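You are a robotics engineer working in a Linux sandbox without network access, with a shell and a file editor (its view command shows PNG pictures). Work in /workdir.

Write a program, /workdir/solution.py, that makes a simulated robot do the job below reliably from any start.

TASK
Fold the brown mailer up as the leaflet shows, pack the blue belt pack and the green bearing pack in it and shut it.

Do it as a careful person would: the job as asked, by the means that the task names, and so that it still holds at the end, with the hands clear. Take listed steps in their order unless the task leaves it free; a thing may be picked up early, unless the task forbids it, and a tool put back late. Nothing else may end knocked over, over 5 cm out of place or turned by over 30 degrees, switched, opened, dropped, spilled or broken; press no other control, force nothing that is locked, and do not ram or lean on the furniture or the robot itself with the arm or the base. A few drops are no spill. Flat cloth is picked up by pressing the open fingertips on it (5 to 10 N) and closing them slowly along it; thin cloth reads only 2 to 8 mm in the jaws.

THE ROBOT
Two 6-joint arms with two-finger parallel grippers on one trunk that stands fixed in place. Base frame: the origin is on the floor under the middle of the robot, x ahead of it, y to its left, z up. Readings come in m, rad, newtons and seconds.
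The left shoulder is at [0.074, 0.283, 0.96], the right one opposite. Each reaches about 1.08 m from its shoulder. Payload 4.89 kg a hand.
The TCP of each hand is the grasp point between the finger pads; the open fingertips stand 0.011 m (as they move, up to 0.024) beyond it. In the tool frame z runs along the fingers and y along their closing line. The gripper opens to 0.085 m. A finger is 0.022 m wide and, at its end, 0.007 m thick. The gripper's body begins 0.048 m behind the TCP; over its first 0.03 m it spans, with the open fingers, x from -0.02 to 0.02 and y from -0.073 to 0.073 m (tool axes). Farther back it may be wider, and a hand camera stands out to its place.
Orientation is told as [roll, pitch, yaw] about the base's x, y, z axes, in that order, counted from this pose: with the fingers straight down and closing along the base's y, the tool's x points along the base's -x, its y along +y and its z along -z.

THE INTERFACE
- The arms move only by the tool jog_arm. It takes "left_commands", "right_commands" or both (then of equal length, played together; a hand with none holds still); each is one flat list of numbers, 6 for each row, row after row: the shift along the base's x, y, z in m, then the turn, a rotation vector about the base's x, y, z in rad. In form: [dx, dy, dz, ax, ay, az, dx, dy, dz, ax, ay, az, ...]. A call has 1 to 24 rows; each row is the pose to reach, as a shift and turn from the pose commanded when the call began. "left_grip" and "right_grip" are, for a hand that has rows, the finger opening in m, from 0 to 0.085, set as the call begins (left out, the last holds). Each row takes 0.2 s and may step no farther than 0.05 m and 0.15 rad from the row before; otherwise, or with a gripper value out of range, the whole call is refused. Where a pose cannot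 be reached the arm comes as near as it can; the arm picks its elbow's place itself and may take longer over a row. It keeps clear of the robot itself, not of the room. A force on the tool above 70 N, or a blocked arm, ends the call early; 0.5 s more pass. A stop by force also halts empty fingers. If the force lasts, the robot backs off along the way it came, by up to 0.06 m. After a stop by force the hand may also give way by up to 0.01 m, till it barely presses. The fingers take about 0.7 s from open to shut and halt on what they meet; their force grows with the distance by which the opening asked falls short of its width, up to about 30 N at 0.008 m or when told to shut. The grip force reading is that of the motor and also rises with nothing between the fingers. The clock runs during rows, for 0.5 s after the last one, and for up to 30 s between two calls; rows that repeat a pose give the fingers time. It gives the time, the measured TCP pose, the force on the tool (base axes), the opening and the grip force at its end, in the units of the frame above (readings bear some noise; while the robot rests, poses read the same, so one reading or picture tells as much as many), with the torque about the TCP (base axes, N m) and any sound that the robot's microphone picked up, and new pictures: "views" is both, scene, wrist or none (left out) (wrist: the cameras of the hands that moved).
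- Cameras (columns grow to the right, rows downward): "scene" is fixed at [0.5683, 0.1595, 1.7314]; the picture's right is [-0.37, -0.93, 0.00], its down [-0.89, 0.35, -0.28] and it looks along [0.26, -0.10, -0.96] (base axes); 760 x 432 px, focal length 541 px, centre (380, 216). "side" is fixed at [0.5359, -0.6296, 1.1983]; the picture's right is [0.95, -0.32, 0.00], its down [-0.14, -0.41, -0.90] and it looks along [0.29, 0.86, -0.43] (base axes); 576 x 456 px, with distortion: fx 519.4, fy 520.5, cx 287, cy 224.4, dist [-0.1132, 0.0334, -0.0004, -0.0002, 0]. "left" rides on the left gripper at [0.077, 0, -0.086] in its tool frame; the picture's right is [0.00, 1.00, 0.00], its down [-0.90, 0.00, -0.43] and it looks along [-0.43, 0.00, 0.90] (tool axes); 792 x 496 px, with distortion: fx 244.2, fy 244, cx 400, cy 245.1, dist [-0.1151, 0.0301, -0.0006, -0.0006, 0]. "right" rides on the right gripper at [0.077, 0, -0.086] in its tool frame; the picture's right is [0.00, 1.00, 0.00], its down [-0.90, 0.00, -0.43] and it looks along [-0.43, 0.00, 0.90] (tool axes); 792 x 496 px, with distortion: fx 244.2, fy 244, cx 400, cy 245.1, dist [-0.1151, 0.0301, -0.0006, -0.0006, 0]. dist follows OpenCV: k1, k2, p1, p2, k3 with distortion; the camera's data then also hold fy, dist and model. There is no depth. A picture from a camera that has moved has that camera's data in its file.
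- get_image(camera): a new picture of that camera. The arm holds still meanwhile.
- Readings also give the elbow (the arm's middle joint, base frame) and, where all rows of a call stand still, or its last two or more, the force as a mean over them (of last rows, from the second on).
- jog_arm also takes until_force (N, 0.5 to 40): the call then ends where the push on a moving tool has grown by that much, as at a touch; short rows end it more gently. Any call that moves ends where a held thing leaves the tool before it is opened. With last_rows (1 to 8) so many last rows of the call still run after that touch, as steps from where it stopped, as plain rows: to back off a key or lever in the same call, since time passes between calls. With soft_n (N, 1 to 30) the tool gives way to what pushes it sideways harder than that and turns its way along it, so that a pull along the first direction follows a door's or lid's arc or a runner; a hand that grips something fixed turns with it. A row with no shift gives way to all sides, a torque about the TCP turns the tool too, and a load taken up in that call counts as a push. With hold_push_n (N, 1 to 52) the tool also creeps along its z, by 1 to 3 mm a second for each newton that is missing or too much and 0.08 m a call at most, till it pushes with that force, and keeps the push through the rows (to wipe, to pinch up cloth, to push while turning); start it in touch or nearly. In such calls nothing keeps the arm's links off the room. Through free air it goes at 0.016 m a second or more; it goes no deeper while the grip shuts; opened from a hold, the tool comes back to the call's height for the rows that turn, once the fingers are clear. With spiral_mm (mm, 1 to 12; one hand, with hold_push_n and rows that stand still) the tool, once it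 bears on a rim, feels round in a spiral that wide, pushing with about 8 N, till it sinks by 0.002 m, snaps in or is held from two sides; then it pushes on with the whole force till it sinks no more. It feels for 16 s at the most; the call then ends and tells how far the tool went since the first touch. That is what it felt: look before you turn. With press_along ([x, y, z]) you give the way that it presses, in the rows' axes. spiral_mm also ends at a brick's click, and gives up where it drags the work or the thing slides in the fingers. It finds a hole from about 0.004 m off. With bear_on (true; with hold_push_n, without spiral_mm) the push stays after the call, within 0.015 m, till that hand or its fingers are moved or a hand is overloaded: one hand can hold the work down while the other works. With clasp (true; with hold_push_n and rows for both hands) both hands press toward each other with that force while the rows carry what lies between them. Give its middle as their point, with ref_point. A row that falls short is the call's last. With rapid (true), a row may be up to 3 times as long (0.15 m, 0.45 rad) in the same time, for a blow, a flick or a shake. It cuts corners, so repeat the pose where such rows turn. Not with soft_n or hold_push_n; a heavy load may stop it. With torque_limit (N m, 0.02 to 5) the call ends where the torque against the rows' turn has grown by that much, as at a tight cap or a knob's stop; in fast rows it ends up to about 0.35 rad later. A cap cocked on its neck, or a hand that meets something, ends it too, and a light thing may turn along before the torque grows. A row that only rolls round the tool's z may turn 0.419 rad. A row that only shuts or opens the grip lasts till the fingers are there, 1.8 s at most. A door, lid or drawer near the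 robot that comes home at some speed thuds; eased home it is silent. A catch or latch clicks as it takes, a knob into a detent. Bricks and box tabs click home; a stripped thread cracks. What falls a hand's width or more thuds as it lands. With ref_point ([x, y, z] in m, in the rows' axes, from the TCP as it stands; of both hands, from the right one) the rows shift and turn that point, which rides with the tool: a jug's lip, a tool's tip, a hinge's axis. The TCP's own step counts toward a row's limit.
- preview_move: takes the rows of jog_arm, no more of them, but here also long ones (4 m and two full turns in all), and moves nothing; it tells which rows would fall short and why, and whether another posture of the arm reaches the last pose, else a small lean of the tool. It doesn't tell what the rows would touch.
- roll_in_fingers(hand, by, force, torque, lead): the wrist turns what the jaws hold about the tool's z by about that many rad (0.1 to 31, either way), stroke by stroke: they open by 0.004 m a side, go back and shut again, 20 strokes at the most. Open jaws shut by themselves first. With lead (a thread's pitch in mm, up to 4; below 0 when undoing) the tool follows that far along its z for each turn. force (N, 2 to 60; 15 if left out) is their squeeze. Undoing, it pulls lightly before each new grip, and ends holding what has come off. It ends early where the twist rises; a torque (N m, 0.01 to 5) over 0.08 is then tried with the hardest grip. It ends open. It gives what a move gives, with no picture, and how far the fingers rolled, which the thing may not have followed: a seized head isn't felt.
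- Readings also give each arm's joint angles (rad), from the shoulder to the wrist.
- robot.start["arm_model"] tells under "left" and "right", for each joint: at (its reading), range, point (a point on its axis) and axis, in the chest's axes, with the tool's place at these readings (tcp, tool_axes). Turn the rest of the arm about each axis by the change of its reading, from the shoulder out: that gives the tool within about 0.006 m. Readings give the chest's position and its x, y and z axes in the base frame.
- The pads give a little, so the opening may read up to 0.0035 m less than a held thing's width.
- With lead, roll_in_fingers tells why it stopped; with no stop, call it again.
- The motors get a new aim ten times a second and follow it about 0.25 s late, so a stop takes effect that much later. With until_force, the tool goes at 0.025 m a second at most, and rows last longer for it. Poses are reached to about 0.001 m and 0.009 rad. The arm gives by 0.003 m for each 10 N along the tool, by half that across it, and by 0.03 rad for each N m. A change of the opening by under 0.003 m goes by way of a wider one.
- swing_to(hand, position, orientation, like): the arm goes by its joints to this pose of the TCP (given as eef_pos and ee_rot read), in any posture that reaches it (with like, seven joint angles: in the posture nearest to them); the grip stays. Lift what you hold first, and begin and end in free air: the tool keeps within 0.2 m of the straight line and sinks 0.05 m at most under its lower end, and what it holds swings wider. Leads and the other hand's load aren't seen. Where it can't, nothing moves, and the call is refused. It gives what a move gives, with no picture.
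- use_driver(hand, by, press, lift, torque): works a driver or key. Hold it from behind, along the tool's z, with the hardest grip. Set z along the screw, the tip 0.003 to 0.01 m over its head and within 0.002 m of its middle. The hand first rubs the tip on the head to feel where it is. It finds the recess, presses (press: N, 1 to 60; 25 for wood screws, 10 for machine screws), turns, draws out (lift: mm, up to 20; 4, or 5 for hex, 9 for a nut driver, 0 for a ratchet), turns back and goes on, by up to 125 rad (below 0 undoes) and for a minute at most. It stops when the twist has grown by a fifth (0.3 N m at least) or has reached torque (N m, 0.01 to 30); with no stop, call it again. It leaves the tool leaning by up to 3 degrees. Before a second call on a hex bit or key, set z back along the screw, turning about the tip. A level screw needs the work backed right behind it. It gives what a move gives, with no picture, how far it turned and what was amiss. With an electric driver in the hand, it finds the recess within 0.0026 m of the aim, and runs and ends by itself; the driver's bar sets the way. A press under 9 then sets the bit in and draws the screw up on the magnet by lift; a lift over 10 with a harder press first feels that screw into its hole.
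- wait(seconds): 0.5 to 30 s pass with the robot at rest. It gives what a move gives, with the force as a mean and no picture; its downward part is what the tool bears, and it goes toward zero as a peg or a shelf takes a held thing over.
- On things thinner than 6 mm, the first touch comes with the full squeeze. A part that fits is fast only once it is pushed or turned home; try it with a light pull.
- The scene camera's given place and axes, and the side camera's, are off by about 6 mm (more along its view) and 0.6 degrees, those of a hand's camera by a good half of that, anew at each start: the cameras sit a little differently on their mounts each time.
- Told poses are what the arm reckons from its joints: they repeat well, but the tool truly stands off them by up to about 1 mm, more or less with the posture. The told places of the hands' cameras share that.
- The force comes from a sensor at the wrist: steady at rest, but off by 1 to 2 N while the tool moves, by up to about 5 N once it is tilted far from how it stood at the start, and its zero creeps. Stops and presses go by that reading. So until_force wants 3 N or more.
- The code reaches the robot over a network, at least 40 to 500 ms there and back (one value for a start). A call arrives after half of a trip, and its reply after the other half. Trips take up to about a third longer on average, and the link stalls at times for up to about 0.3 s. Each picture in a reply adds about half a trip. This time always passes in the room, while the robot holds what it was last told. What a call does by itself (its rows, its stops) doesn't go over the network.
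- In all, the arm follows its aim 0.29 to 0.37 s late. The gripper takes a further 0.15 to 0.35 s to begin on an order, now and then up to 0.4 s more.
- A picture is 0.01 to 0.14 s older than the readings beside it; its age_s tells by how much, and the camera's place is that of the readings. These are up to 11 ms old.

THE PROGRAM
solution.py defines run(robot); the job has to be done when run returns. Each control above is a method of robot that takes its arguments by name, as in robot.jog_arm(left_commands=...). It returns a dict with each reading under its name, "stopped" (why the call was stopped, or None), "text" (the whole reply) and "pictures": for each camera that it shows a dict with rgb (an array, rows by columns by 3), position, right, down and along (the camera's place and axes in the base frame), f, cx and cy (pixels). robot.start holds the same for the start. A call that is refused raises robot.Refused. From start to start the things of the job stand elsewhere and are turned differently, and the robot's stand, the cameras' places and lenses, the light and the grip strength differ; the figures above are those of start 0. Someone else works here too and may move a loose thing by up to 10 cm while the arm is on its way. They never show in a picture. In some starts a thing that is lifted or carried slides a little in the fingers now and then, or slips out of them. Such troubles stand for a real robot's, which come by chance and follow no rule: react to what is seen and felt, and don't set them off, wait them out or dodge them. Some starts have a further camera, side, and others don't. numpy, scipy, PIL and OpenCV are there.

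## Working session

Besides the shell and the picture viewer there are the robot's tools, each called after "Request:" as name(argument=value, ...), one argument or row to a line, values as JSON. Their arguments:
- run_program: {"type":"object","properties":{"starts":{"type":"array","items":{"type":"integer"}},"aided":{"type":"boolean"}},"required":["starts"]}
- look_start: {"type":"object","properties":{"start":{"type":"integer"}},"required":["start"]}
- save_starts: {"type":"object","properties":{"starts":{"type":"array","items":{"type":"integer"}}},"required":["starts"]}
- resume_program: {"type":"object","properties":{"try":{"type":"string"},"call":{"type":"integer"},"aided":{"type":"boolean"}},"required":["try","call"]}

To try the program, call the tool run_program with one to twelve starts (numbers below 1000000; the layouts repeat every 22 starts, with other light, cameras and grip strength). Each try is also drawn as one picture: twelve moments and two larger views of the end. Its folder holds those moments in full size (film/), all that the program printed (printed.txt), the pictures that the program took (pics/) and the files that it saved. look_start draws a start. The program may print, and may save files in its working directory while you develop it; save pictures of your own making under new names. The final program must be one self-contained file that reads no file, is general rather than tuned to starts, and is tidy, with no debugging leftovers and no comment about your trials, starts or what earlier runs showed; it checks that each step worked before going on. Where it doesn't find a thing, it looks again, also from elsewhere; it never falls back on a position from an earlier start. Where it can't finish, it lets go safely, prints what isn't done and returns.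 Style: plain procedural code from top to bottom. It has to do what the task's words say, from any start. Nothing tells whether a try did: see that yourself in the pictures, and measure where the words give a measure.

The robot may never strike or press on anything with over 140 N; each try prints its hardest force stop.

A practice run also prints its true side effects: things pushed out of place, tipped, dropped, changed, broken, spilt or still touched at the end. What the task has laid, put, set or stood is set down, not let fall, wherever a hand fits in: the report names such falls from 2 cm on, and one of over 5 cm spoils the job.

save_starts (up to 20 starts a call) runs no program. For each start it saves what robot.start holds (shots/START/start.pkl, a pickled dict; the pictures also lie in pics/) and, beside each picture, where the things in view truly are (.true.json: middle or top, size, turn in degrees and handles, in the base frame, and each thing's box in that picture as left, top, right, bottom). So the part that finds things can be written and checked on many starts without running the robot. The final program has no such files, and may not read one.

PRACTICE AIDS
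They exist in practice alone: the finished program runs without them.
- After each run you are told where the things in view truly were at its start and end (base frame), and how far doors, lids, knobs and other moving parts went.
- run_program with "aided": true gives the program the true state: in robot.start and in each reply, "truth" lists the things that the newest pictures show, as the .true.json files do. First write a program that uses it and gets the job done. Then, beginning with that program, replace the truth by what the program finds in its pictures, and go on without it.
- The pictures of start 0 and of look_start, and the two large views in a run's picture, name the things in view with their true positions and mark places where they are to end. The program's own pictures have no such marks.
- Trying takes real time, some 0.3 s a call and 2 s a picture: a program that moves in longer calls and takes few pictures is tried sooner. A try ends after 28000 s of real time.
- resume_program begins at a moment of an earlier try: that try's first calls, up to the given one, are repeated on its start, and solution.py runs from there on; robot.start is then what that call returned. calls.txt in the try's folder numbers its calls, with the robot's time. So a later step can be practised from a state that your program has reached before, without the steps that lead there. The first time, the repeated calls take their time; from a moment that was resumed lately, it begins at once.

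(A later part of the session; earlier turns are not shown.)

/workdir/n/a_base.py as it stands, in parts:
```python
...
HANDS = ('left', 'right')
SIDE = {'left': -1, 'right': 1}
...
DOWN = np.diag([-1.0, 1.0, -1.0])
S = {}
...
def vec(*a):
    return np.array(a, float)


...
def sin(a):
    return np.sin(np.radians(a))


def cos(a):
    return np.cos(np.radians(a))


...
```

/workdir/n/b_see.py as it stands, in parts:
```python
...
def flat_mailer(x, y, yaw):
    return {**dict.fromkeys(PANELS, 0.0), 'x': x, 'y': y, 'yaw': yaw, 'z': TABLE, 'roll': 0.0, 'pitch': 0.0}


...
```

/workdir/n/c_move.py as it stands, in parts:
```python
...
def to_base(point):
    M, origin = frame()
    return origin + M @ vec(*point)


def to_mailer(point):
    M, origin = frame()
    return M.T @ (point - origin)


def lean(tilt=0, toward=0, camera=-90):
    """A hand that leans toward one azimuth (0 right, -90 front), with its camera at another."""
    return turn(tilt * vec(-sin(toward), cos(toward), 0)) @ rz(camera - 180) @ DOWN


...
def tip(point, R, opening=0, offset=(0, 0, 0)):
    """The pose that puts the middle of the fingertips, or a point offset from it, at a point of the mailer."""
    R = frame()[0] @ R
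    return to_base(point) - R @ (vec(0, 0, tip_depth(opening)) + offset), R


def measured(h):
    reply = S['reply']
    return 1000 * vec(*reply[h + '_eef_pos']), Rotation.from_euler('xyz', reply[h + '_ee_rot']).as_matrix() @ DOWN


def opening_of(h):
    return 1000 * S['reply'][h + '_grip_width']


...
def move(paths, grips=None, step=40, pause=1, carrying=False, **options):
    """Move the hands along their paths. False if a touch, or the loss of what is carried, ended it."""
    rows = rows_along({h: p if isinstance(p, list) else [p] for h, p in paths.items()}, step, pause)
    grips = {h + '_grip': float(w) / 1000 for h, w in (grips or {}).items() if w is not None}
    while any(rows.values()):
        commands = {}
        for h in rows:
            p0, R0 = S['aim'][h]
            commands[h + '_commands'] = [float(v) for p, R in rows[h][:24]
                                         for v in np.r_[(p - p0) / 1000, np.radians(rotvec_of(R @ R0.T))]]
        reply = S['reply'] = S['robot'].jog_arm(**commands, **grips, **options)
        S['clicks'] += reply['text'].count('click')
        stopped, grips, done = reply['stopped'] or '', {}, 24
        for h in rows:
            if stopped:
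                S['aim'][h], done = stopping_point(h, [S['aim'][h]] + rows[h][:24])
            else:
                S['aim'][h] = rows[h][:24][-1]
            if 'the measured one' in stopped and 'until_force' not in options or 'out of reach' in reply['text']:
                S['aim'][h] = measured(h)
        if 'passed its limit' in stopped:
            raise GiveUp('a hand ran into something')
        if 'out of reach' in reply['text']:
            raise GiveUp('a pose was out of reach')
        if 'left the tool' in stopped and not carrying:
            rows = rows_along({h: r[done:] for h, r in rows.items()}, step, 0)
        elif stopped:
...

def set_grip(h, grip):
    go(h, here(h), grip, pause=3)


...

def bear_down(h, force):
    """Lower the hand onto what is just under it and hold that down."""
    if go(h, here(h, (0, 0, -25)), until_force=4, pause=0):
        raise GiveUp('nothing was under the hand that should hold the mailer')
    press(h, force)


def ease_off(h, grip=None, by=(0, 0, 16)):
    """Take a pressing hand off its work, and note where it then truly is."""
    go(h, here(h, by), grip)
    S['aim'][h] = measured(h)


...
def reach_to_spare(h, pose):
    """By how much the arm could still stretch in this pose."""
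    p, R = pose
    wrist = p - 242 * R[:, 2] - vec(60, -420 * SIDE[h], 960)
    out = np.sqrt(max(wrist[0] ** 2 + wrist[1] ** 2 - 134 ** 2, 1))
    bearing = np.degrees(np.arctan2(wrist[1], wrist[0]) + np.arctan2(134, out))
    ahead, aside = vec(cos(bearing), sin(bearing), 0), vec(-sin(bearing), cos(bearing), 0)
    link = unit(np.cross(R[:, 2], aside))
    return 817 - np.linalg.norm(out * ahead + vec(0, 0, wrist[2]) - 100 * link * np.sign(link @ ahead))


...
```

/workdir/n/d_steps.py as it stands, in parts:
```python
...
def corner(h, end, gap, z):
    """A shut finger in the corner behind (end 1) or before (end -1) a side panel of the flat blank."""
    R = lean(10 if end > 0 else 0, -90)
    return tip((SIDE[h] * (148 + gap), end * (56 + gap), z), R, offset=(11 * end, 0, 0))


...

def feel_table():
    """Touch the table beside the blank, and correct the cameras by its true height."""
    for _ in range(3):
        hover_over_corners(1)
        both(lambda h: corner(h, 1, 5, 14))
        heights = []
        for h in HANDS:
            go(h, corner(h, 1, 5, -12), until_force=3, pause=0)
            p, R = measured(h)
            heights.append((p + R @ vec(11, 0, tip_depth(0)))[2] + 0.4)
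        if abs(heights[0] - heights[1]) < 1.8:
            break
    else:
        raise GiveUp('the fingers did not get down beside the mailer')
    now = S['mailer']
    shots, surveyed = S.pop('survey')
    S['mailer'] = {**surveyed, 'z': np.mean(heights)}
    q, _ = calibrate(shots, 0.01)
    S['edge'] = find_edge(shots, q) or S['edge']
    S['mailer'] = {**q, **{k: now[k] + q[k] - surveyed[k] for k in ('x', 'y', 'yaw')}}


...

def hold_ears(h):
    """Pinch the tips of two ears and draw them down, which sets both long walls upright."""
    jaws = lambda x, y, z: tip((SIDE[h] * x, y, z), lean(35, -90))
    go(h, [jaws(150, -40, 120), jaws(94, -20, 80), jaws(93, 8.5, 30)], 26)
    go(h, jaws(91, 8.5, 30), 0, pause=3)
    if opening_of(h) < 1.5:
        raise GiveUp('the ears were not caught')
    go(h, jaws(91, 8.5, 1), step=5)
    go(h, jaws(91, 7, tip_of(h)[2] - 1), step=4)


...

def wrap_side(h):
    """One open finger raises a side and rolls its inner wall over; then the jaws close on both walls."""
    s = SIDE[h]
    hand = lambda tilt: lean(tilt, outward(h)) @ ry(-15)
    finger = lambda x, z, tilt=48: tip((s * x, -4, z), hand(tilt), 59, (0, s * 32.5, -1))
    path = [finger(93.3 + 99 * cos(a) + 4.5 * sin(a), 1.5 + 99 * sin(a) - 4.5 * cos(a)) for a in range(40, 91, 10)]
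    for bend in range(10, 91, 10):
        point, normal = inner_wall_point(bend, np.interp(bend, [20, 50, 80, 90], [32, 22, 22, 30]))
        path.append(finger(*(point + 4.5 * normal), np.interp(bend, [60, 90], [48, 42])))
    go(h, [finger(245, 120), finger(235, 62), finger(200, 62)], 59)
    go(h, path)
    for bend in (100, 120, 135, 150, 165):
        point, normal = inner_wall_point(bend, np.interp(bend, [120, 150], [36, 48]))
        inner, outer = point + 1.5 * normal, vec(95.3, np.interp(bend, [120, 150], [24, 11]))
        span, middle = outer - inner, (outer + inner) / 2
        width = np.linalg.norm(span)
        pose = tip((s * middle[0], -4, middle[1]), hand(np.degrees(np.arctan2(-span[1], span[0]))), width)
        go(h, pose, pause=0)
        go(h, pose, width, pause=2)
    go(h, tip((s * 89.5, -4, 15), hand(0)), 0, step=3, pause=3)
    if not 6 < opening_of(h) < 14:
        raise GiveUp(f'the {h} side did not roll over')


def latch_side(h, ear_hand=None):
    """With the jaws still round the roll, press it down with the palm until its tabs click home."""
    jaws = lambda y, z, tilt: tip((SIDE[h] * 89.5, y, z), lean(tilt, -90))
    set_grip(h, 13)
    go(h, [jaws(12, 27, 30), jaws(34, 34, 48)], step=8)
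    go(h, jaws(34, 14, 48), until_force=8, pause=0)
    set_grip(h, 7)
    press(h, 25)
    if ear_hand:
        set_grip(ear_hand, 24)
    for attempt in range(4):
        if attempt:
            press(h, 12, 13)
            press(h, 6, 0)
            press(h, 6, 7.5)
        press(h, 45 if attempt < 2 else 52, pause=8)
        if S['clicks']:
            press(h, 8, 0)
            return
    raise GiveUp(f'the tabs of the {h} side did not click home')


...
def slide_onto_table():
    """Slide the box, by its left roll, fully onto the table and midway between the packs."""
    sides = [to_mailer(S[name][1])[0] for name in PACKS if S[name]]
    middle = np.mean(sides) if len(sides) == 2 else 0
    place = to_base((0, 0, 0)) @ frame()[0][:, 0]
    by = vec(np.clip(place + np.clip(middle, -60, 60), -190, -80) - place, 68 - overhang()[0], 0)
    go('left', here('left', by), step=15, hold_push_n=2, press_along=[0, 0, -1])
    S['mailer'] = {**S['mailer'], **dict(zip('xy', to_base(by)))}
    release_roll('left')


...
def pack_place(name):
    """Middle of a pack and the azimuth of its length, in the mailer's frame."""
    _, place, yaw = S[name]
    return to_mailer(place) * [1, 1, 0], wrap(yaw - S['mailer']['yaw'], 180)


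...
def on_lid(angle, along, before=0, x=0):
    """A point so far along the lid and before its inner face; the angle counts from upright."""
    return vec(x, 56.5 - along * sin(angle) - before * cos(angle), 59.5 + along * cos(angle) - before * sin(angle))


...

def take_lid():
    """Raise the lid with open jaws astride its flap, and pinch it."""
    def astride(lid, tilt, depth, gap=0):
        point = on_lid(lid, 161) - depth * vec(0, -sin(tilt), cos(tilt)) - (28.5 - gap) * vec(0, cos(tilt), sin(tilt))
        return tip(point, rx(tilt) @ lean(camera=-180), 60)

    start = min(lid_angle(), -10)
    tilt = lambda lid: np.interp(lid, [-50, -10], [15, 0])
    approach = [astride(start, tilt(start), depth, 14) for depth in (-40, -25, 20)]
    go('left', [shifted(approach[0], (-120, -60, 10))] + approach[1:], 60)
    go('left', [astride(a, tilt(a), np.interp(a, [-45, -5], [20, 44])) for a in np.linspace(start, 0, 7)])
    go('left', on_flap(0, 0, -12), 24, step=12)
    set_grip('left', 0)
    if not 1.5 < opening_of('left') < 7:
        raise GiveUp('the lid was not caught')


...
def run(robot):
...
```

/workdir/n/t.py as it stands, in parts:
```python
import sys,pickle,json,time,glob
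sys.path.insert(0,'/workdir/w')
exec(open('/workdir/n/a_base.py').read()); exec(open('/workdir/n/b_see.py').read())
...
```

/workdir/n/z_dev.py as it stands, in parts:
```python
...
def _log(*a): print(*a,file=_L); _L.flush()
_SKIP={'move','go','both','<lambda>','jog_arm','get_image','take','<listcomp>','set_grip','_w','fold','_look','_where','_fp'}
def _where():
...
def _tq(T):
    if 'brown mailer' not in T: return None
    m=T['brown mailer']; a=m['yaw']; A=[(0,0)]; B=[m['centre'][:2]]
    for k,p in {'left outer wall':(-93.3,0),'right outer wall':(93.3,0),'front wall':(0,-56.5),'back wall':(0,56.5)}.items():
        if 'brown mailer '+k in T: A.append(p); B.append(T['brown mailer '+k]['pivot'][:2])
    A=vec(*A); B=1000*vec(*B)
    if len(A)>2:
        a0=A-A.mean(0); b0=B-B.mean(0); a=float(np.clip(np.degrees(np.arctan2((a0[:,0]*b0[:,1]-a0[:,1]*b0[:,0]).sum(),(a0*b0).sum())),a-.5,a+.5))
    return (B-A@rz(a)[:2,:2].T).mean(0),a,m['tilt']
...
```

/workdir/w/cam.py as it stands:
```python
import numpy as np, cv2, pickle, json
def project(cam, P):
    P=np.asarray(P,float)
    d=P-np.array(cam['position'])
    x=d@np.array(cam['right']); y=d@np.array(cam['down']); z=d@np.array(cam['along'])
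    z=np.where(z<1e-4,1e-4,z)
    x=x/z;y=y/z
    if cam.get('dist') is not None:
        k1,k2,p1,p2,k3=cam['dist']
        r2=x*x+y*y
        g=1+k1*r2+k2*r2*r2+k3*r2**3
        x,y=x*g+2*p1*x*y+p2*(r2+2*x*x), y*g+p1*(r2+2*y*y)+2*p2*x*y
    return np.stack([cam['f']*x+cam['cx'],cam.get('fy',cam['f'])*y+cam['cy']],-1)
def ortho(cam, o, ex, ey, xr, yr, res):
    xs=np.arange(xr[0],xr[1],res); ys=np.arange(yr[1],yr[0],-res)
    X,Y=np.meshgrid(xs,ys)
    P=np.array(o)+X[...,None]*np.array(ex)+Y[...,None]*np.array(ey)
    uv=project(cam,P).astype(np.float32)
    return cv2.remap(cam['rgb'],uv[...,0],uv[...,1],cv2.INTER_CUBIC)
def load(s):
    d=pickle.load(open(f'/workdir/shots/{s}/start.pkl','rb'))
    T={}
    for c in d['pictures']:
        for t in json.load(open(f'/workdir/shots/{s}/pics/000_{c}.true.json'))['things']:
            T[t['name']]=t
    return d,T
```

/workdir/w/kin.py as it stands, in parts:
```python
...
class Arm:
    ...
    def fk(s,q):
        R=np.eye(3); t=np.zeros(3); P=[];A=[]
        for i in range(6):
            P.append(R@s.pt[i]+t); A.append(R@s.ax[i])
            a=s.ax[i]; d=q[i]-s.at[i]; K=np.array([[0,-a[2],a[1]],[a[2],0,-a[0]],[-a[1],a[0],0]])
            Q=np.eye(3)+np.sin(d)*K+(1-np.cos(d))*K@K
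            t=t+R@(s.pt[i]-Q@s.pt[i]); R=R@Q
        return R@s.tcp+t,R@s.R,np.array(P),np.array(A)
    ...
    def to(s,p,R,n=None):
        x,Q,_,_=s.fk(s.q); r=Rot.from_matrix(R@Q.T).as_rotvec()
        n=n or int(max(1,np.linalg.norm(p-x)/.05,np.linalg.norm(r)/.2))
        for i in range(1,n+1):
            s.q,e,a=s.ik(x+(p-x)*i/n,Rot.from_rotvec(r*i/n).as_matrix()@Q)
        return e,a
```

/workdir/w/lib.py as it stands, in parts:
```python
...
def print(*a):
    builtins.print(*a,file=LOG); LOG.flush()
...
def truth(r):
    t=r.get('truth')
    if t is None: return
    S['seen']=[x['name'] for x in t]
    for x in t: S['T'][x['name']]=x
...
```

```bash
cd /workdir && cat > n/dry.py <<'E'
# offline dry run of the new program: kinematics only, perception replaced by truth.  python3 n/dry.py 0,1,2
import sys,os,inspect,traceback; sys.path.insert(0,'/workdir/w'); os.chdir('/tmp')
from kin import Arm,Rot
import cam as C
for f in('a_base','b_see','c_move','d_steps'): exec(compile(open('/workdir/n/%s.py'%f).read(),f,'exec'))
SK={'jog_arm','move','go','both','<lambda>','set_grip','press','bear_down','ease_off','fold','<listcomp>'}
class Fake:
    class Refused(Exception): pass
    def __init__(s,d):
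        s.A={h:Arm(h) for h in HANDS}
        for h in HANDS: s.A[h].q=np.array(d[h+'_joint angles'])[[0,1,3,4,5,6]]
        s.c={h:(np.array(d[h+'_eef_pos']),Rot.from_euler('xyz',d[h+'_ee_rot']).as_matrix()@DOWN) for h in HANDS}
        s.w={h:.085 for h in HANDS}; s.bad={}; s.start=s.rep(); s.t=0; s.n=0; s.tt={}
    def rep(s,stopped=None,text=''):
        r=dict(stopped=stopped,text=text)
        for h in HANDS:
            p,R=s.c[h]; r[h+'_eef_pos']=p; r[h+'_ee_rot']=Rot.from_matrix(R@DOWN.T).as_euler('xyz'); r[h+'_force']=np.zeros(3); r[h+'_grip_width']=s.w[h]
        return r
    def jog_arm(s,**k):
        st=[f.function for f in inspect.stack(0)]; fn=[f for f in st if f not in SK][0]; s.n+=1; stopped=None; t0=s.t
        for h in HANDS:
            if h+'_commands' not in k: continue
            w=k.get(h+'_grip',s.w[h]); assert 0<=w<=.085,(fn,w); s.w[h]=w; p0,Q=s.c[h]; rows=np.reshape(k[h+'_commands'],(-1,6)); assert 1<=len(rows)<=24
            if w==0: s.w[h]={'hold_ears':.005,'wrap_side':.01,'take_lid':.003,'pick_up':S.get('gw',0)/1000}.get(fn,0)
            d=np.diff(np.vstack([np.zeros(6),rows]),axis=0)
            if np.linalg.norm(d[:,:3],axis=1).max()>.05 or np.linalg.norm(d[:,3:],axis=1).max()>.15: print('  ROW TOO LONG',fn,np.linalg.norm(d[:,:3],axis=1).max(),np.linalg.norm(d[:,3:],axis=1).max())
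            if 'until_force' in k and ('bear_down' in st or fn=='feel_table' or fn=='latch_side'): rows=rows[-1:]*.5; stopped='touch'
            s.t=t0+.2*len(rows)+.8+(np.linalg.norm(d[:,:3],axis=1).sum()/.025 if 'until_force' in k else 0)
            for row in rows:
                s.c[h]=(p0+row[:3],Rot.from_rotvec(row[3:]).as_matrix()@Q); e,a=s.A[h].to(*s.c[h],n=1); q=s.A[h].q
                b=s.bad.setdefault((fn,h[0]),[0,9,9,9,9]); b[0]=max(b[0],e*1000,a*300); b[1]=min(b[1],q[2]); b[2]=min(b[2],abs(np.sin(q[4])))
                b[3]=min(b[3],np.minimum(q-s.A[h].rng[:,0],s.A[h].rng[:,1]-q)[[0,1,3,4,5]].min()); b[4]=min(b[4],s.A[h].fk(q)[2][3:,2].min()-.74)
        s.tt[fn]=s.tt.get(fn,0)+s.t-t0
        return s.rep(stopped,'click' if fn=='latch_side' else '')
def take(*c): return []
def learn_card(*a): return True
def find_blank():
    m=T['brown mailer']; S['mailer']=flat_mailer(m['centre'][0]*1000,m['centre'][1]*1000,m['yaw']); return None
def calibrate(s,h): return {**S['mailer'],'z':740.},1
def find_edge(s,q): return EDGE
def look(*h,**e):
    S['mailer']={**S['mailer'],**{k.replace('_',' '):v for k,v in e.items()}}; return True
def find_pack(shots,q,name,*a):
    if S.get(name): return S[name]
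    t=[v for k,v in T.items() if k.startswith(name+' b')][0]; return 1,1000*vec(*t['centre']),t['yaw']
_pb=push_blue_back
def push_blue_back(): _pb(); S['blue']=(1,to_base((0,27,16)),S['mailer']['yaw'])
_cg=choose_grip
def choose_grip(name):
    g=_cg(name); S['gw']=g and g['width']; print('  ',name,np.round(pack_place(name)[0][:2]),round(pack_place(name)[1]),g and list(g.values())); return g
for n in eval('[%s]'%sys.argv[1]):
    d,T=C.load(n); S.clear(); f=Fake(d); n%=22
    EDGE=(0,vec(600,10)) if n in(9,12) else (-90,vec(660 if n in(16,18) else 610,0))
    print('START',n)
    try: run(f)
    except Exception: traceback.print_exc()
    print('  t',round(f.t),'calls',f.n,[(k,np.round(v,2).tolist()) for k,v in f.bad.items() if v[0]>1 or v[1]<.25 or v[2]<.25 or v[3]<.1 or v[4]<.07])
    if len(sys.argv)>2: print({k:round(v) for k,v in f.tt.items()})
E
python3 n/dry.py 3 t
```

```text
START 3
   blue [-258.  158.] 3 ['left', -180, 0, 0, 0, 45, 0, True]
   green [258. 180.] 5 ['right', -90, 0, 0, 0, 75, 0, True]
The mailer is folded, packed and shut.
  t 422 calls 178 [(('lift_side', 'l'), [0.09, 1.74, 0.85, 0.41, 0.07])]
{'survey': 6, 'hover_over_corners': 2, 'feel_table': 6, 'drag_blank': 6, 'raise_back_wall': 32, 'hold_base': 14, 'raise_front_wall': 14, 'fold_ear': 36, 'free_base': 8, 'lift_side': 21, 'right_walls': 15, 'hold_ears': 8, 'lean_lid_back': 9, 'wrap_side': 42, 'latch_side': 29, 'free_ears': 3, 'release_roll': 9, 'slide_onto_table': 2, 'pick_up': 17, 'carry': 24, 'push_blue_back': 9, 'hold_box': 24, 'take_lid': 10, 'crease_wings': 27, 'crease_flap': 18, 'free_box': 10, 'shut_lid': 21}
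```

```bash
cd /workdir && (python3 n/dry.py 0,1,2,4,5,6,7,8,10,11 > /tmp/d1.txt & python3 n/dry.py 13,14,15,16,17,18,19,20,21 > /tmp/d2.txt; wait); cat /tmp/d1.txt /tmp/d2.txt | cut -c1-420
```

```text
START 0
   blue [-282.   76.] 10 ['left', -180, 0, 0, 0, 45, 0, True]
   green [282. 102.] -86 ['right', -90, 0, 0, 0, 75, 0, True]
The mailer is folded, packed and shut.
  t 426 calls 178 [(('lift_side', 'l'), [0.09, 1.74, 0.85, 0.41, 0.07])]
START 1
   blue [-229.  278.] 7 ['left', -180, 0, 0, 0, 45, 0, True]
   green [229. 151.] -68 ['right', -90, 0, 0, 0, 75, 0, True]
The mailer is folded, packed and shut.
  t 425 calls 178 [(('lift_side', 'l'), [0.04, 1.73, 0.86, 0.36, 0.07])]
START 2
   blue [-250.  249.] 60 ['left', -180, 0, 0, 0, 45, 0, True]
   green [250. 276.] 63 ['right', -180, 15, 0, 0, 40, 0, False]
   green [225.  25.] 63 ['right', -90, 0, 0, 0, 75, 0, True]
The mailer is folded, packed and shut.
  t 442 calls 187 [(('lift_side', 'l'), [0.04, 1.72, 0.86, 0.35, 0.07])]
START 4
   blue [-226.   78.] -54 ['left', 0, 0, 0, 0, 45, 0, True]
   green [305. 163.] -51 ['right', -90, 0, 0, 0, 75, 0, True]
The mailer is folded, packed and shut.
  t 425 calls 178 [(('lift_side', 'l'), [0.09, 1.74, 0.85, 0.41, 0.07])]
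START 5
   blue [-224.  294.] -31 ['left', 0, 0, 0, 0, 45, 0, True]
   green [223. 217.] -14 ['right', 0, 0, 0, 23.5, 40, 0, False]
   green [248.  19.] -14 ['right', -90, 0, 0, 0, 75, 0, True]
The mailer is folded, packed and shut.
  t 443 calls 187 [(('lift_side', 'l'), [0.04, 1.72, 0.86, 0.35, 0.07])]
START 6
   blue [-229.  257.] 61 ['left', -180, 0, 0, 0, 45, 0, True]
   green [230. 263.] 25 ['right', -90, 15, 0, 0, 75, 0, False]
   green [225.  25.] 25 ['right', -90, 0, 0, 0, 75, 0, True]
The mailer is folded, packed and shut.
  t 443 calls 187 [(('lift_side', 'l'), [0.12, 1.73, 0.85, 0.38, 0.07])]
START 7
   blue [-262.  255.] 49 ['left', -180, 0, 0, 0, 45, 0, True]
   green [262. 236.] -87 ['right', -90, 0, 0, 0, 75, 0, True]
The mailer is folded, packed and shut.
  t 425 calls 178 [(('lift_side', 'l'), [0.1, 1.73, 0.85, 0.4, 0.07])]
START 8
   blue [-217.  165.] -25 ['left', 0, 0, 0, 0, 45, 0, True]
   green [165. 298.] 25 ['right', -90, 33, 0, 0, 75, 0, False]
   green [225.  25.] 25 ['right', -90, 0, 0, 0, 75, 0, True]
The mailer is folded, packed and shut.
  t 441 calls 187 [(('lift_side', 'l'), [0.03, 1.73, 0.85, 0.38, 0.07])]
START 10
   blue [-265.  206.] 78 ['left', -180, 0, 0, 0, 45, 0, True]
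   green [272. 297.] 21 ['right', -90, 15, 0, 0, 75, 0, False]
   green [225.  25.] 21 ['right', -90, 0, 0, 0, 75, 0, True]
The mailer is folded, packed and shut.
  t 439 calls 187 [(('lift_side', 'l'), [0.09, 1.74, 0.85, 0.41, 0.07])]
START 11
   blue [-257.  166.] 14 ['left', -180, 0, 0, 0, 45, 0, True]
   green [257. 239.] -27 ['right', 0, 0, 0, 23.5, 40, 0, False]
   green [246.  14.] -27 ['right', -90, 0, 0, 0, 75, 0, True]
The mailer is folded, packed and shut.
  t 440 calls 187 [(('lift_side', 'l'), [0.04, 1.72, 0.86, 0.36, 0.07])]
START 13
   blue [-250.  260.] -25 ['left', 0, 0, 0, 0, 45, 0, True]
   green [251. 278.] 29 ['right', -90, 15, 0, 0, 75, 0, False]
   green [225.  25.] 29 ['right', -90, 0, 0, 0, 75, 0, True]
The mailer is folded, packed and shut.
  t 440 calls 187 [(('lift_side', 'l'), [0.04, 1.72, 0.86, 0.35, 0.07])]
START 14
   blue [-282.  200.] 70 ['left', -180, 0, 0, 0, 45, 0, True]
   green [282. 125.] 11 ['right', -90, 0, 0, 0, 75, 0, True]
The mailer is folded, packed and shut.
  t 424 calls 178 [(('lift_side', 'l'), [0.1, 1.73, 0.85, 0.4, 0.07])]
START 15
   blue [-215.  209.] -61 ['left', 0, 0, 0, 0, 45, 0, True]
   green [214. 296.] -28 ['right', 0, 25, 0, 0, 40, 0, False]
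   green [225.  25.] -28 ['right', -90, 0, 0, 0, 75, 0, True]
The mailer is folded, packed and shut.
  t 441 calls 187 [(('lift_side', 'l'), [0.04, 1.72, 0.86, 0.35, 0.07])]
START 16
   blue [-296.  305.] -4 ['left', 0, 0, 13, 41.0, 45, 0, False]
   blue [-184.   22.] -4 ['left', -180, 0, 0, 0, 45, 0, True]
   green [218. 245.] 32 ['right', -90, 25, 0, 0, 75, 0, False]
   green [225.  25.] 32 ['right', -90, 0, 0, 0, 75, 0, True]
The mailer is folded, packed and shut.
  t 464 calls 196 [(('hover_over_corners', 'r'), [63.15, 0.03, 1.0, 0.51, 0.23]), (('feel_table', 'r'), [60.48, 0.03, 1.0, 0.39, 0.13]), (('drag_blank', 'r'), [53.81, 0.03, 1.0, 0.39, 0.13]), (('lift_side', 'l'), [0.02, 1.56, 0.86, 0.53, 0.07]), (('crease_wings', 'r'), [28.55, 0.03, 0.69, 0.3, 0.14])]
START 17
   blue [-210.  258.] -90 ['left', 0, 0, 0, 0, 45, 0, True]
   green [346. 249.] -41 ['right', -90, 0, 0, 0, 75, 0, True]
The mailer is folded, packed and shut.
  t 427 calls 179 [(('lift_side', 'l'), [0.09, 1.74, 0.85, 0.41, 0.07])]
START 18
   blue [-208.  237.] 78 ['left', -180, 0, 0, 0, 45, 0, True]
   green [208. 304.] -69 ['right', 0, 33, 0, 23.5, 40, 0, False]
   green [233.   3.] -69 ['right', -90, 0, 0, 0, 75, 0, True]
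The mailer is folded, packed and shut.
  t 442 calls 187 [(('hover_over_corners', 'r'), [0.04, 0.18, 1.0, 0.64, 0.28]), (('lift_side', 'l'), [0.02, 1.56, 0.86, 0.53, 0.07]), (('pick_up', 'l'), [0.04, 0.25, 1.0, 0.66, 0.17]), (('crease_wings', 'r'), [25.31, 0.03, 0.69, 0.31, 0.14])]
START 19
   blue [-239.  286.] 16 ['left', -180, 0, 0, 0, 45, 0, True]
   green [239. 376.] -56 ['right', 0, 25, 0, 23.5, 40, 0, False]
   green [238.   6.] -56 ['right', -90, 0, 0, 0, 75, 0, True]
The mailer is folded, packed and shut.
  t 443 calls 187 [(('lift_side', 'l'), [0.11, 1.73, 0.85, 0.39, 0.07])]
START 20
   blue [-170.  251.] -35 ['left', 0, 0, 0, 0, 45, 0, True]
   green [283. 141.] 66 ['right', -90, 0, 0, 0, 75, 0, True]
The mailer is folded, packed and shut.
  t 424 calls 178 [(('lift_side', 'l'), [0.09, 1.74, 0.85, 0.41, 0.07])]
START 21
   blue [-255.  274.] 76 ['left', -180, 0, 0, 0, 45, 0, True]
   green [231. 295.] 45 ['right', -90, 25, 0, 0, 75, 0, False]
   green [225.  25.] 45 ['right', -90, 0, 0, 0, 75, 0, True]
The mailer is folded, packed and shut.
  t 442 calls 187 [(('lift_side', 'l'), [0.04, 1.72, 0.86, 0.35, 0.07])]
```

```bash
cd /workdir && cat > /tmp/r.py <<'E'
import sys; sys.path.insert(0,'/workdir/w')
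import cam as C
for f in('a_base','b_see','c_move','d_steps'): exec(open('/workdir/n/%s.py'%f).read())
for n in range(22):
    d,T=C.load(n); m=T['brown mailer']; S['mailer']=flat_mailer(m['centre'][0]*1000,m['centre'][1]*1000,m['yaw'])
    print(n,m['centre'][:2],m['yaw'],[[round(reach_to_spare(h,tip((SIDE[h]*153,61,z),lean(t,-90),offset=(11,0,0)))) for z in(110,0) for t in(10,20,30)] for h in HANDS])
for e in(610,660):
  for y in(80,110,140,170,190):
    S['mailer']=flat_mailer(e+68,y,-90)
    print(e,y,[round(reach_to_spare('right',tip(on_lid(0,74,14,-145),lean(t,-90),offset=(-11,0,0)))) for t in(55,65,75)])
E
python3 /tmp/r.py
```

```text
0 [0.774, 0.085] -61.0 [[224, 257, 286, 240, 269, 293], [17, 62, 102, 28, 70, 105]]
1 [0.741, 0.135] -93.0 [[186, 232, 273, 200, 242, 277], [108, 147, 183, 121, 158, 189]]
2 [0.746, 0.159] -106.0 [[151, 197, 238, 164, 207, 242], [121, 152, 182, 135, 164, 190]]
3 [0.745, 0.05] -90.0 [[170, 214, 253, 184, 224, 257], [135, 178, 217, 149, 188, 222]]
4 [0.764, 0.074] -125.0 [[67, 111, 150, 80, 120, 155], [183, 204, 223, 199, 219, 235]]
5 [0.722, 0.198] -109.0 [[172, 217, 259, 186, 228, 264], [124, 152, 177, 139, 164, 186]]
6 [0.778, 0.12] -123.0 [[70, 113, 152, 83, 123, 157], [145, 166, 185, 160, 180, 196]]
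7 [0.751, 0.106] -95.0 [[165, 211, 252, 179, 221, 256], [118, 157, 193, 132, 168, 200]]
8 [0.727, 0.124] -66.0 [[267, 305, 338, 284, 318, 344], [54, 100, 140, 66, 108, 144]]
9 [0.621, 0.149] 31.0 [[370, 324, 280, 399, 351, 304], [-40, -29, -19, -28, -19, -12]]
10 [0.734, 0.095] -89.0 [[195, 240, 280, 210, 250, 284], [123, 165, 203, 136, 175, 208]]
11 [0.759, 0.139] -90.0 [[177, 223, 263, 191, 233, 267], [83, 123, 160, 96, 133, 166]]
12 [0.603, 0.123] -2.0 [[429, 405, 379, 460, 433, 404], [18, 48, 74, 30, 57, 79]]
13 [0.749, 0.162] -101.0 [[161, 207, 249, 175, 218, 253], [106, 141, 172, 120, 152, 180]]
14 [0.762, 0.108] -111.0 [[113, 158, 199, 126, 168, 203], [143, 174, 202, 158, 187, 211]]
15 [0.736, 0.165] -76.0 [[241, 284, 323, 257, 296, 327], [53, 97, 136, 65, 106, 141]]
16 [0.778, 0.233] -67.0 [[230, 272, 309, 245, 283, 314], [-42, 2, 42, -32, 10, 45]]
17 [0.767, 0.057] -119.0 [[74, 119, 159, 87, 128, 164], [178, 205, 230, 194, 219, 241]]
18 [0.781, 0.16] -71.0 [[209, 250, 287, 224, 261, 291], [3, 48, 88, 15, 56, 91]]
19 [0.726, 0.112] -103.0 [[169, 215, 257, 183, 226, 261], [155, 190, 223, 170, 203, 231]]
20 [0.738, 0.015] -100.0 [[139, 184, 224, 152, 194, 228], [180, 220, 257, 196, 232, 264]]
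21 [0.759, 0.257] -90.0 [[188, 235, 276, 203, 245, 281], [19, 57, 91, 31, 67, 97]]
610 80 [136, 137, 120]
610 110 [112, 113, 96]
610 140 [87, 88, 71]
610 170 [61, 63, 46]
610 190 [44, 46, 30]
660 80 [104, 104, 86]
660 110 [80, 81, 63]
660 140 [56, 57, 39]
660 170 [32, 32, 15]
660 190 [15, 16, -1]
```

```bash
cd /workdir && python3 - <<'E'
import re
s=open('n/dry.py').read()
s=s.replace("                b=s.bad.setdefault","                if e>.002 and os.environ.get('V'): print('   far',fn,h,np.round(to_mailer(1000*s.c[h][0])),round(e*1000),round(reach_to_spare(h,(1000*s.c[h][0],s.c[h][1]))),np.round(q,2))\n                b=s.bad.setdefault")
open('n/dry.py','w').write(s)
E
V=1 python3 n/dry.py 18 | cut -c1-200
```

```text
START 18
   blue [-208.  237.] 78 ['left', -180, 0, 0, 0, 45, 0, True]
   green [208. 304.] -69 ['right', 0, 33, 0, 23.5, 40, 0, False]
   green [233.   3.] -69 ['right', -90, 0, 0, 0, 75, 0, True]
   far crease_wings right [-145.   16.  134.] 25 17 [0.87 1.65 0.03 2.6  2.33 0.46]
The mailer is folded, packed and shut.
  t 442 calls 187 [(('hover_over_corners', 'r'), [0.04, 0.18, 1.0, 0.64, 0.28]), (('lift_side', 'l'), [0.02, 1.56, 0.86, 0.53, 0.07]), (('pick_up', 'l'), [0.04, 0.25, 1.0, 0.66, 0.17]), (('crease_wing
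```

```bash
cd /workdir && cat > /tmp/r.py <<'E'
import sys; sys.path.insert(0,'/workdir/w')
from kin import *
for f in('a_base','b_see','c_move','d_steps'): exec(open('/workdir/n/%s.py'%f).read())
np.set_printoptions(precision=3,suppress=True)
for h in HANDS:
    A=Arm(h); print(A.pt,A.ax,A.tcp,A.at,A.rng,sep='\n')
    for q in([0.87,1.65,0.03,2.6,2.33,0.46],[0.5,1.2,0.8,2.0,1.57,0.46],[0.5,1.2,0.8,2.6,2.33,0.46],[0.5,1.2,0.8,2.6,1.0,0.46]):
        p,R,P,Ax=A.fk(np.array(q)); print(q,round(reach_to_spare(h,(1000*p,R))),round(817-np.sqrt(425**2+392**2+2*425*392*np.cos(q[2]))),R[:,2],Ax[4])
E
python3 /tmp/r.py
```

```text
[[0.06  0.42  0.96 ]
 [0.077 0.283 0.96 ]
 [0.101 0.418 1.383]
 [0.481 0.467 1.302]
 [0.498 0.341 1.302]
 [0.597 0.353 1.202]]
[[ 0.     0.    -1.   ]
 [-0.127  0.992  0.   ]
 [-0.127  0.992  0.   ]
 [ 0.127 -0.992  0.   ]
 [ 0.992  0.127 -0.001]
 [ 0.001  0.     1.   ]]
[0.597 0.353 1.06 ]
[-0.127  0.095  1.683  1.777  1.571 -0.128]
[[-2.967  2.967]
 [-1.658  1.955]
 [ 0.035  2.862]
 [-1.152  4.765]
 [-2.967  2.967]
 [-3.054  3.054]]
[0.87, 1.65, 0.03, 2.6, 2.33, 0.46] 0 0 [ 0.898  0.003 -0.439] [ 0.391 -0.463  0.796]
[0.5, 1.2, 0.8, 2.0, 1.57, 0.46] 64 64 [-0.    -0.001 -1.   ] [ 0.878 -0.479  0.   ]
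[0.5, 1.2, 0.8, 2.6, 2.33, 0.46] 64 64 [ 0.69   0.408 -0.599] [ 0.724 -0.396  0.565]
[0.5, 1.2, 0.8, 2.6, 1.0, 0.46] 64 64 [ 0.158 -0.702 -0.694] [ 0.724 -0.396  0.565]
[[ 0.06  -0.42   0.96 ]
 [ 0.044 -0.283  0.96 ]
 [ 0.126 -0.405  1.38 ]
 [ 0.495 -0.362  1.257]
 [ 0.481 -0.236  1.257]
 [ 0.58  -0.224  1.157]]
[[ 0.     0.     1.   ]
 [-0.116  0.993  0.   ]
 [-0.116  0.993  0.   ]
 [ 0.116 -0.993  0.   ]
 [-0.993 -0.116  0.   ]
 [-0.    -0.    -1.   ]]
[ 0.58  -0.224  1.015]
[0.117 0.158 1.731 1.889 1.571 0.116]
[[-2.967  2.967]
 [-1.658  1.955]
 [ 0.035  2.862]
 [-1.152  4.765]
 [-2.967  2.967]
 [-3.054  3.054]]
[0.87, 1.65, 0.03, 2.6, 2.33, 0.46] 20 0 [ 0.898 -0.003 -0.44 ] [-0.391 -0.463 -0.796]
[0.5, 1.2, 0.8, 2.0, 1.57, 0.46] 64 64 [-0.     0.001 -1.   ] [-0.878 -0.479 -0.   ]
[0.5, 1.2, 0.8, 2.6, 2.33, 0.46] 78 64 [ 0.689 -0.408 -0.599] [-0.724 -0.396 -0.565]
[0.5, 1.2, 0.8, 2.6, 1.0, 0.46] 56 64 [ 0.158  0.702 -0.694] [-0.724 -0.396 -0.565]
```

```bash
cd /workdir && python3 - <<'E'
s=open('n/c_move.py').read()
s=s.replace("np.arctan2(wrist[1], wrist[0]) + np.arctan2(134, out))","np.arctan2(wrist[1], wrist[0]) - SIDE[h] * np.arctan2(134, out))")
open('n/c_move.py','w').write(s)
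E
cat > /tmp/r.py <<'E'
import sys; sys.path.insert(0,'/workdir/w')
import cam as C
for f in('a_base','b_see','c_move','d_steps'): exec(open('/workdir/n/%s.py'%f).read())
for n in (0,8,9,12,15,16,18,21):
    d,T=C.load(n); m=T['brown mailer']; S['mailer']=flat_mailer(m['centre'][0]*1000,m['centre'][1]*1000,m['yaw'])
    print(n,m['centre'][:2],m['yaw'],[[round(reach_to_spare(h,tip((SIDE[h]*153,61,z),lean(t,-90),offset=(11,0,0)))) for z in(110,0) for t in(10,20,30,40)] for h in HANDS])
for e in(610,660):
  for y in(80,110,140,170,190):
    S['mailer']=flat_mailer(e+68,y,-90)
    print(e,y,[round(reach_to_spare('right',tip(on_lid(0,74,14,-145),lean(t,a,a),offset=(-11,0,0)))) for a in(-90,-80) for t in(45,55,65,75)])
E
python3 /tmp/r.py
```

```text
0 [0.774, 0.085] -61.0 [[224, 257, 286, 309, 240, 269, 293, 307], [17, 62, 102, 136, 28, 70, 106, 133]]
8 [0.727, 0.124] -66.0 [[267, 305, 338, 364, 284, 318, 344, 361], [54, 100, 140, 173, 66, 108, 143, 169]]
9 [0.621, 0.149] 31.0 [[370, 324, 280, 238, 399, 351, 304, 258], [-41, -30, -20, -12, -28, -18, -10, -5]]
12 [0.603, 0.123] -2.0 [[429, 405, 379, 353, 460, 433, 404, 374], [17, 48, 77, 101, 30, 59, 84, 103]]
15 [0.736, 0.165] -76.0 [[241, 284, 323, 353, 257, 296, 327, 349], [53, 96, 135, 166, 65, 105, 138, 163]]
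16 [0.778, 0.233] -67.0 [[230, 272, 309, 338, 245, 283, 314, 335], [-42, 2, 40, 72, -32, 9, 43, 69]]
18 [0.781, 0.16] -71.0 [[209, 250, 287, 316, 224, 261, 291, 312], [3, 48, 87, 119, 15, 56, 90, 116]]
21 [0.759, 0.257] -90.0 [[188, 235, 276, 311, 203, 245, 281, 307], [20, 56, 88, 114, 31, 65, 92, 112]]
610 80 [114, 121, 116, 97, 135, 145, 142, 126]
610 110 [90, 97, 91, 72, 111, 120, 117, 102]
610 140 [65, 72, 66, 47, 87, 96, 93, 77]
610 170 [40, 47, 41, 22, 63, 71, 68, 52]
610 190 [24, 30, 24, 5, 46, 54, 51, 35]
660 80 [82, 90, 85, 67, 103, 113, 110, 96]
660 110 [59, 66, 61, 43, 80, 89, 87, 73]
660 140 [35, 42, 37, 19, 56, 66, 63, 49]
660 170 [11, 18, 13, -5, 33, 42, 39, 24]
660 190 [-5, 2, -3, -22, 17, 26, 23, 8]
```

```bash
cd /workdir && python3 - <<'E'
s=open('n/d_steps.py').read()
s=s.replace("""    R = lean(10 if end > 0 else 0, -90)
    return tip((SIDE[h] * (148 + gap), end * (56 + gap), z), R, offset=(11 * end, 0, 0))
""","""    pose = lambda tilt, z: tip((SIDE[h] * (148 + gap), end * (56 + gap), z), lean(tilt, -90), offset=(11 * end, 0, 0))
    tilt = next((t for t in range(10, 40, 3) if reach_to_spare(h, pose(t, 110)) > 20), 40)
    return pose(tilt if end > 0 else 0, z)
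""")
s=s.replace("np.clip(place + np.clip(middle, -60, 60), -190, -80)","np.clip(place + np.clip(middle, -60, 60), -165, -80)")
open('n/d_steps.py','w').write(s)
E
(python3 n/dry.py 0,2,5,6,8,10,11,13 > /tmp/d1.txt & python3 n/dry.py 15,16,17,18,19,21 > /tmp/d2.txt; wait); cat /tmp/d1.txt /tmp/d2.txt | grep -v "^The mailer" | sed "s/(('lift_side', 'l'), [^)]*)//" | cut -c1-320
```

```text
START 0
   blue [-282.   76.] 10 ['left', -180, 0, 0, 0, 45, 0, True]
   green [282. 102.] -86 ['right', -90, 0, 0, 0, 75, 0, True]
  t 426 calls 178 []
START 2
   blue [-250.  249.] 60 ['left', -180, 0, 0, 0, 45, 0, True]
   green [250. 276.] 63 ['right', -180, 15, 0, 0, 40, 0, False]
   green [225.  25.] 63 ['right', -90, 0, 0, 0, 75, 0, True]
  t 442 calls 187 []
START 5
   blue [-234.  294.] -31 ['left', 0, 0, 0, 0, 45, 0, True]
   green [213. 217.] -14 ['right', 0, 0, 0, 23.5, 40, 0, False]
   green [248.  19.] -14 ['right', -90, 0, 0, 0, 75, 0, True]
  t 443 calls 187 []
START 6
   blue [-229.  257.] 61 ['left', -180, 0, 0, 0, 45, 0, True]
   green [230. 263.] 25 ['right', -90, 15, 0, 0, 75, 0, False]
   green [225.  25.] 25 ['right', -90, 0, 0, 0, 75, 0, True]
  t 443 calls 187 []
START 8
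   blue [-236.  165.] -25 ['left', 0, 0, 0, 0, 45, 0, True]
   green [146. 298.] 25 ['right', -90, 33, 0, 0, 75, 0, False]
   green [225.  25.] 25 ['right', -90, 0, 0, 0, 75, 0, True]
  t 441 calls 187 []
START 10
   blue [-265.  206.] 78 ['left', -180, 0, 0, 0, 45, 0, True]
   green [272. 297.] 21 ['right', -90, 15, 0, 0, 75, 0, False]
   green [225.  25.] 21 ['right', -90, 0, 0, 0, 75, 0, True]
  t 439 calls 187 []
START 11
   blue [-257.  166.] 14 ['left', -180, 0, 0, 0, 45, 0, True]
   green [257. 239.] -27 ['right', 0, 0, 0, 23.5, 40, 0, False]
   green [246.  14.] -27 ['right', -90, 0, 0, 0, 75, 0, True]
  t 440 calls 187 []
START 13
   blue [-250.  260.] -25 ['left', 0, 0, 0, 0, 45, 0, True]
   green [251. 278.] 29 ['right', -90, 15, 0, 0, 75, 0, False]
   green [225.  25.] 29 ['right', -90, 0, 0, 0, 75, 0, True]
  t 440 calls 187 []
START 15
   blue [-229.  209.] -61 ['left', 0, 0, 0, 0, 45, 0, True]
   green [200. 296.] -28 ['right', 0, 25, 0, 0, 40, 0, False]
   green [225.  25.] -28 ['right', -90, 0, 0, 0, 75, 0, True]
  t 441 calls 187 []
START 16
   blue [-321.  305.] -4 ['left', 0, 0, 13, 41.0, 45, 0, False]
   blue [-184.   22.] -4 ['left', -180, 0, 0, 0, 45, 0, True]
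   green [193. 245.] 32 ['right', -90, 25, 0, 0, 75, 0, False]
   green [225.  25.] 32 ['right', -90, 0, 0, 0, 75, 0, True]
  t 464 calls 196 []
START 17
   blue [-210.  258.] -90 ['left', 0, 0, 0, 0, 45, 0, True]
   green [346. 249.] -41 ['right', -90, 0, 0, 0, 75, 0, True]
  t 427 calls 179 []
START 18
   blue [-232.  237.] 78 ['left', -180, 0, 0, 0, 45, 0, True]
   green [184. 304.] -69 ['right', 0, 33, 0, 23.5, 40, 0, False]
   green [233.   3.] -69 ['right', -90, 0, 0, 0, 75, 0, True]
  t 442 calls 187 [, (('pick_up', 'l'), [0.04, 0.25, 1.0, 0.66, 0.17])]
START 19
   blue [-239.  286.] 16 ['left', -180, 0, 0, 0, 45, 0, True]
   green [239. 376.] -56 ['right', 0, 25, 0, 23.5, 40, 0, False]
   green [238.   6.] -56 ['right', -90, 0, 0, 0, 75, 0, True]
  t 443 calls 187 []
START 21
   blue [-280.  274.] 76 ['left', -180, 0, 0, 0, 45, 0, True]
   green [206. 295.] 45 ['right', -90, 25, 0, 0, 75, 0, False]
   green [225.  25.] 45 ['right', -90, 0, 0, 0, 75, 0, True]
  t 442 calls 187 []
```

```bash
cd /workdir && ./mk watch=latch_side,pres/latch_side,hold_ears,take_lid,crease_wings,crease_flap,shut_lid,drag_blank,slide_onto_table
```

```text
UNDEFINED _AID in jog_arm
UNDEFINED _AID in _look
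```

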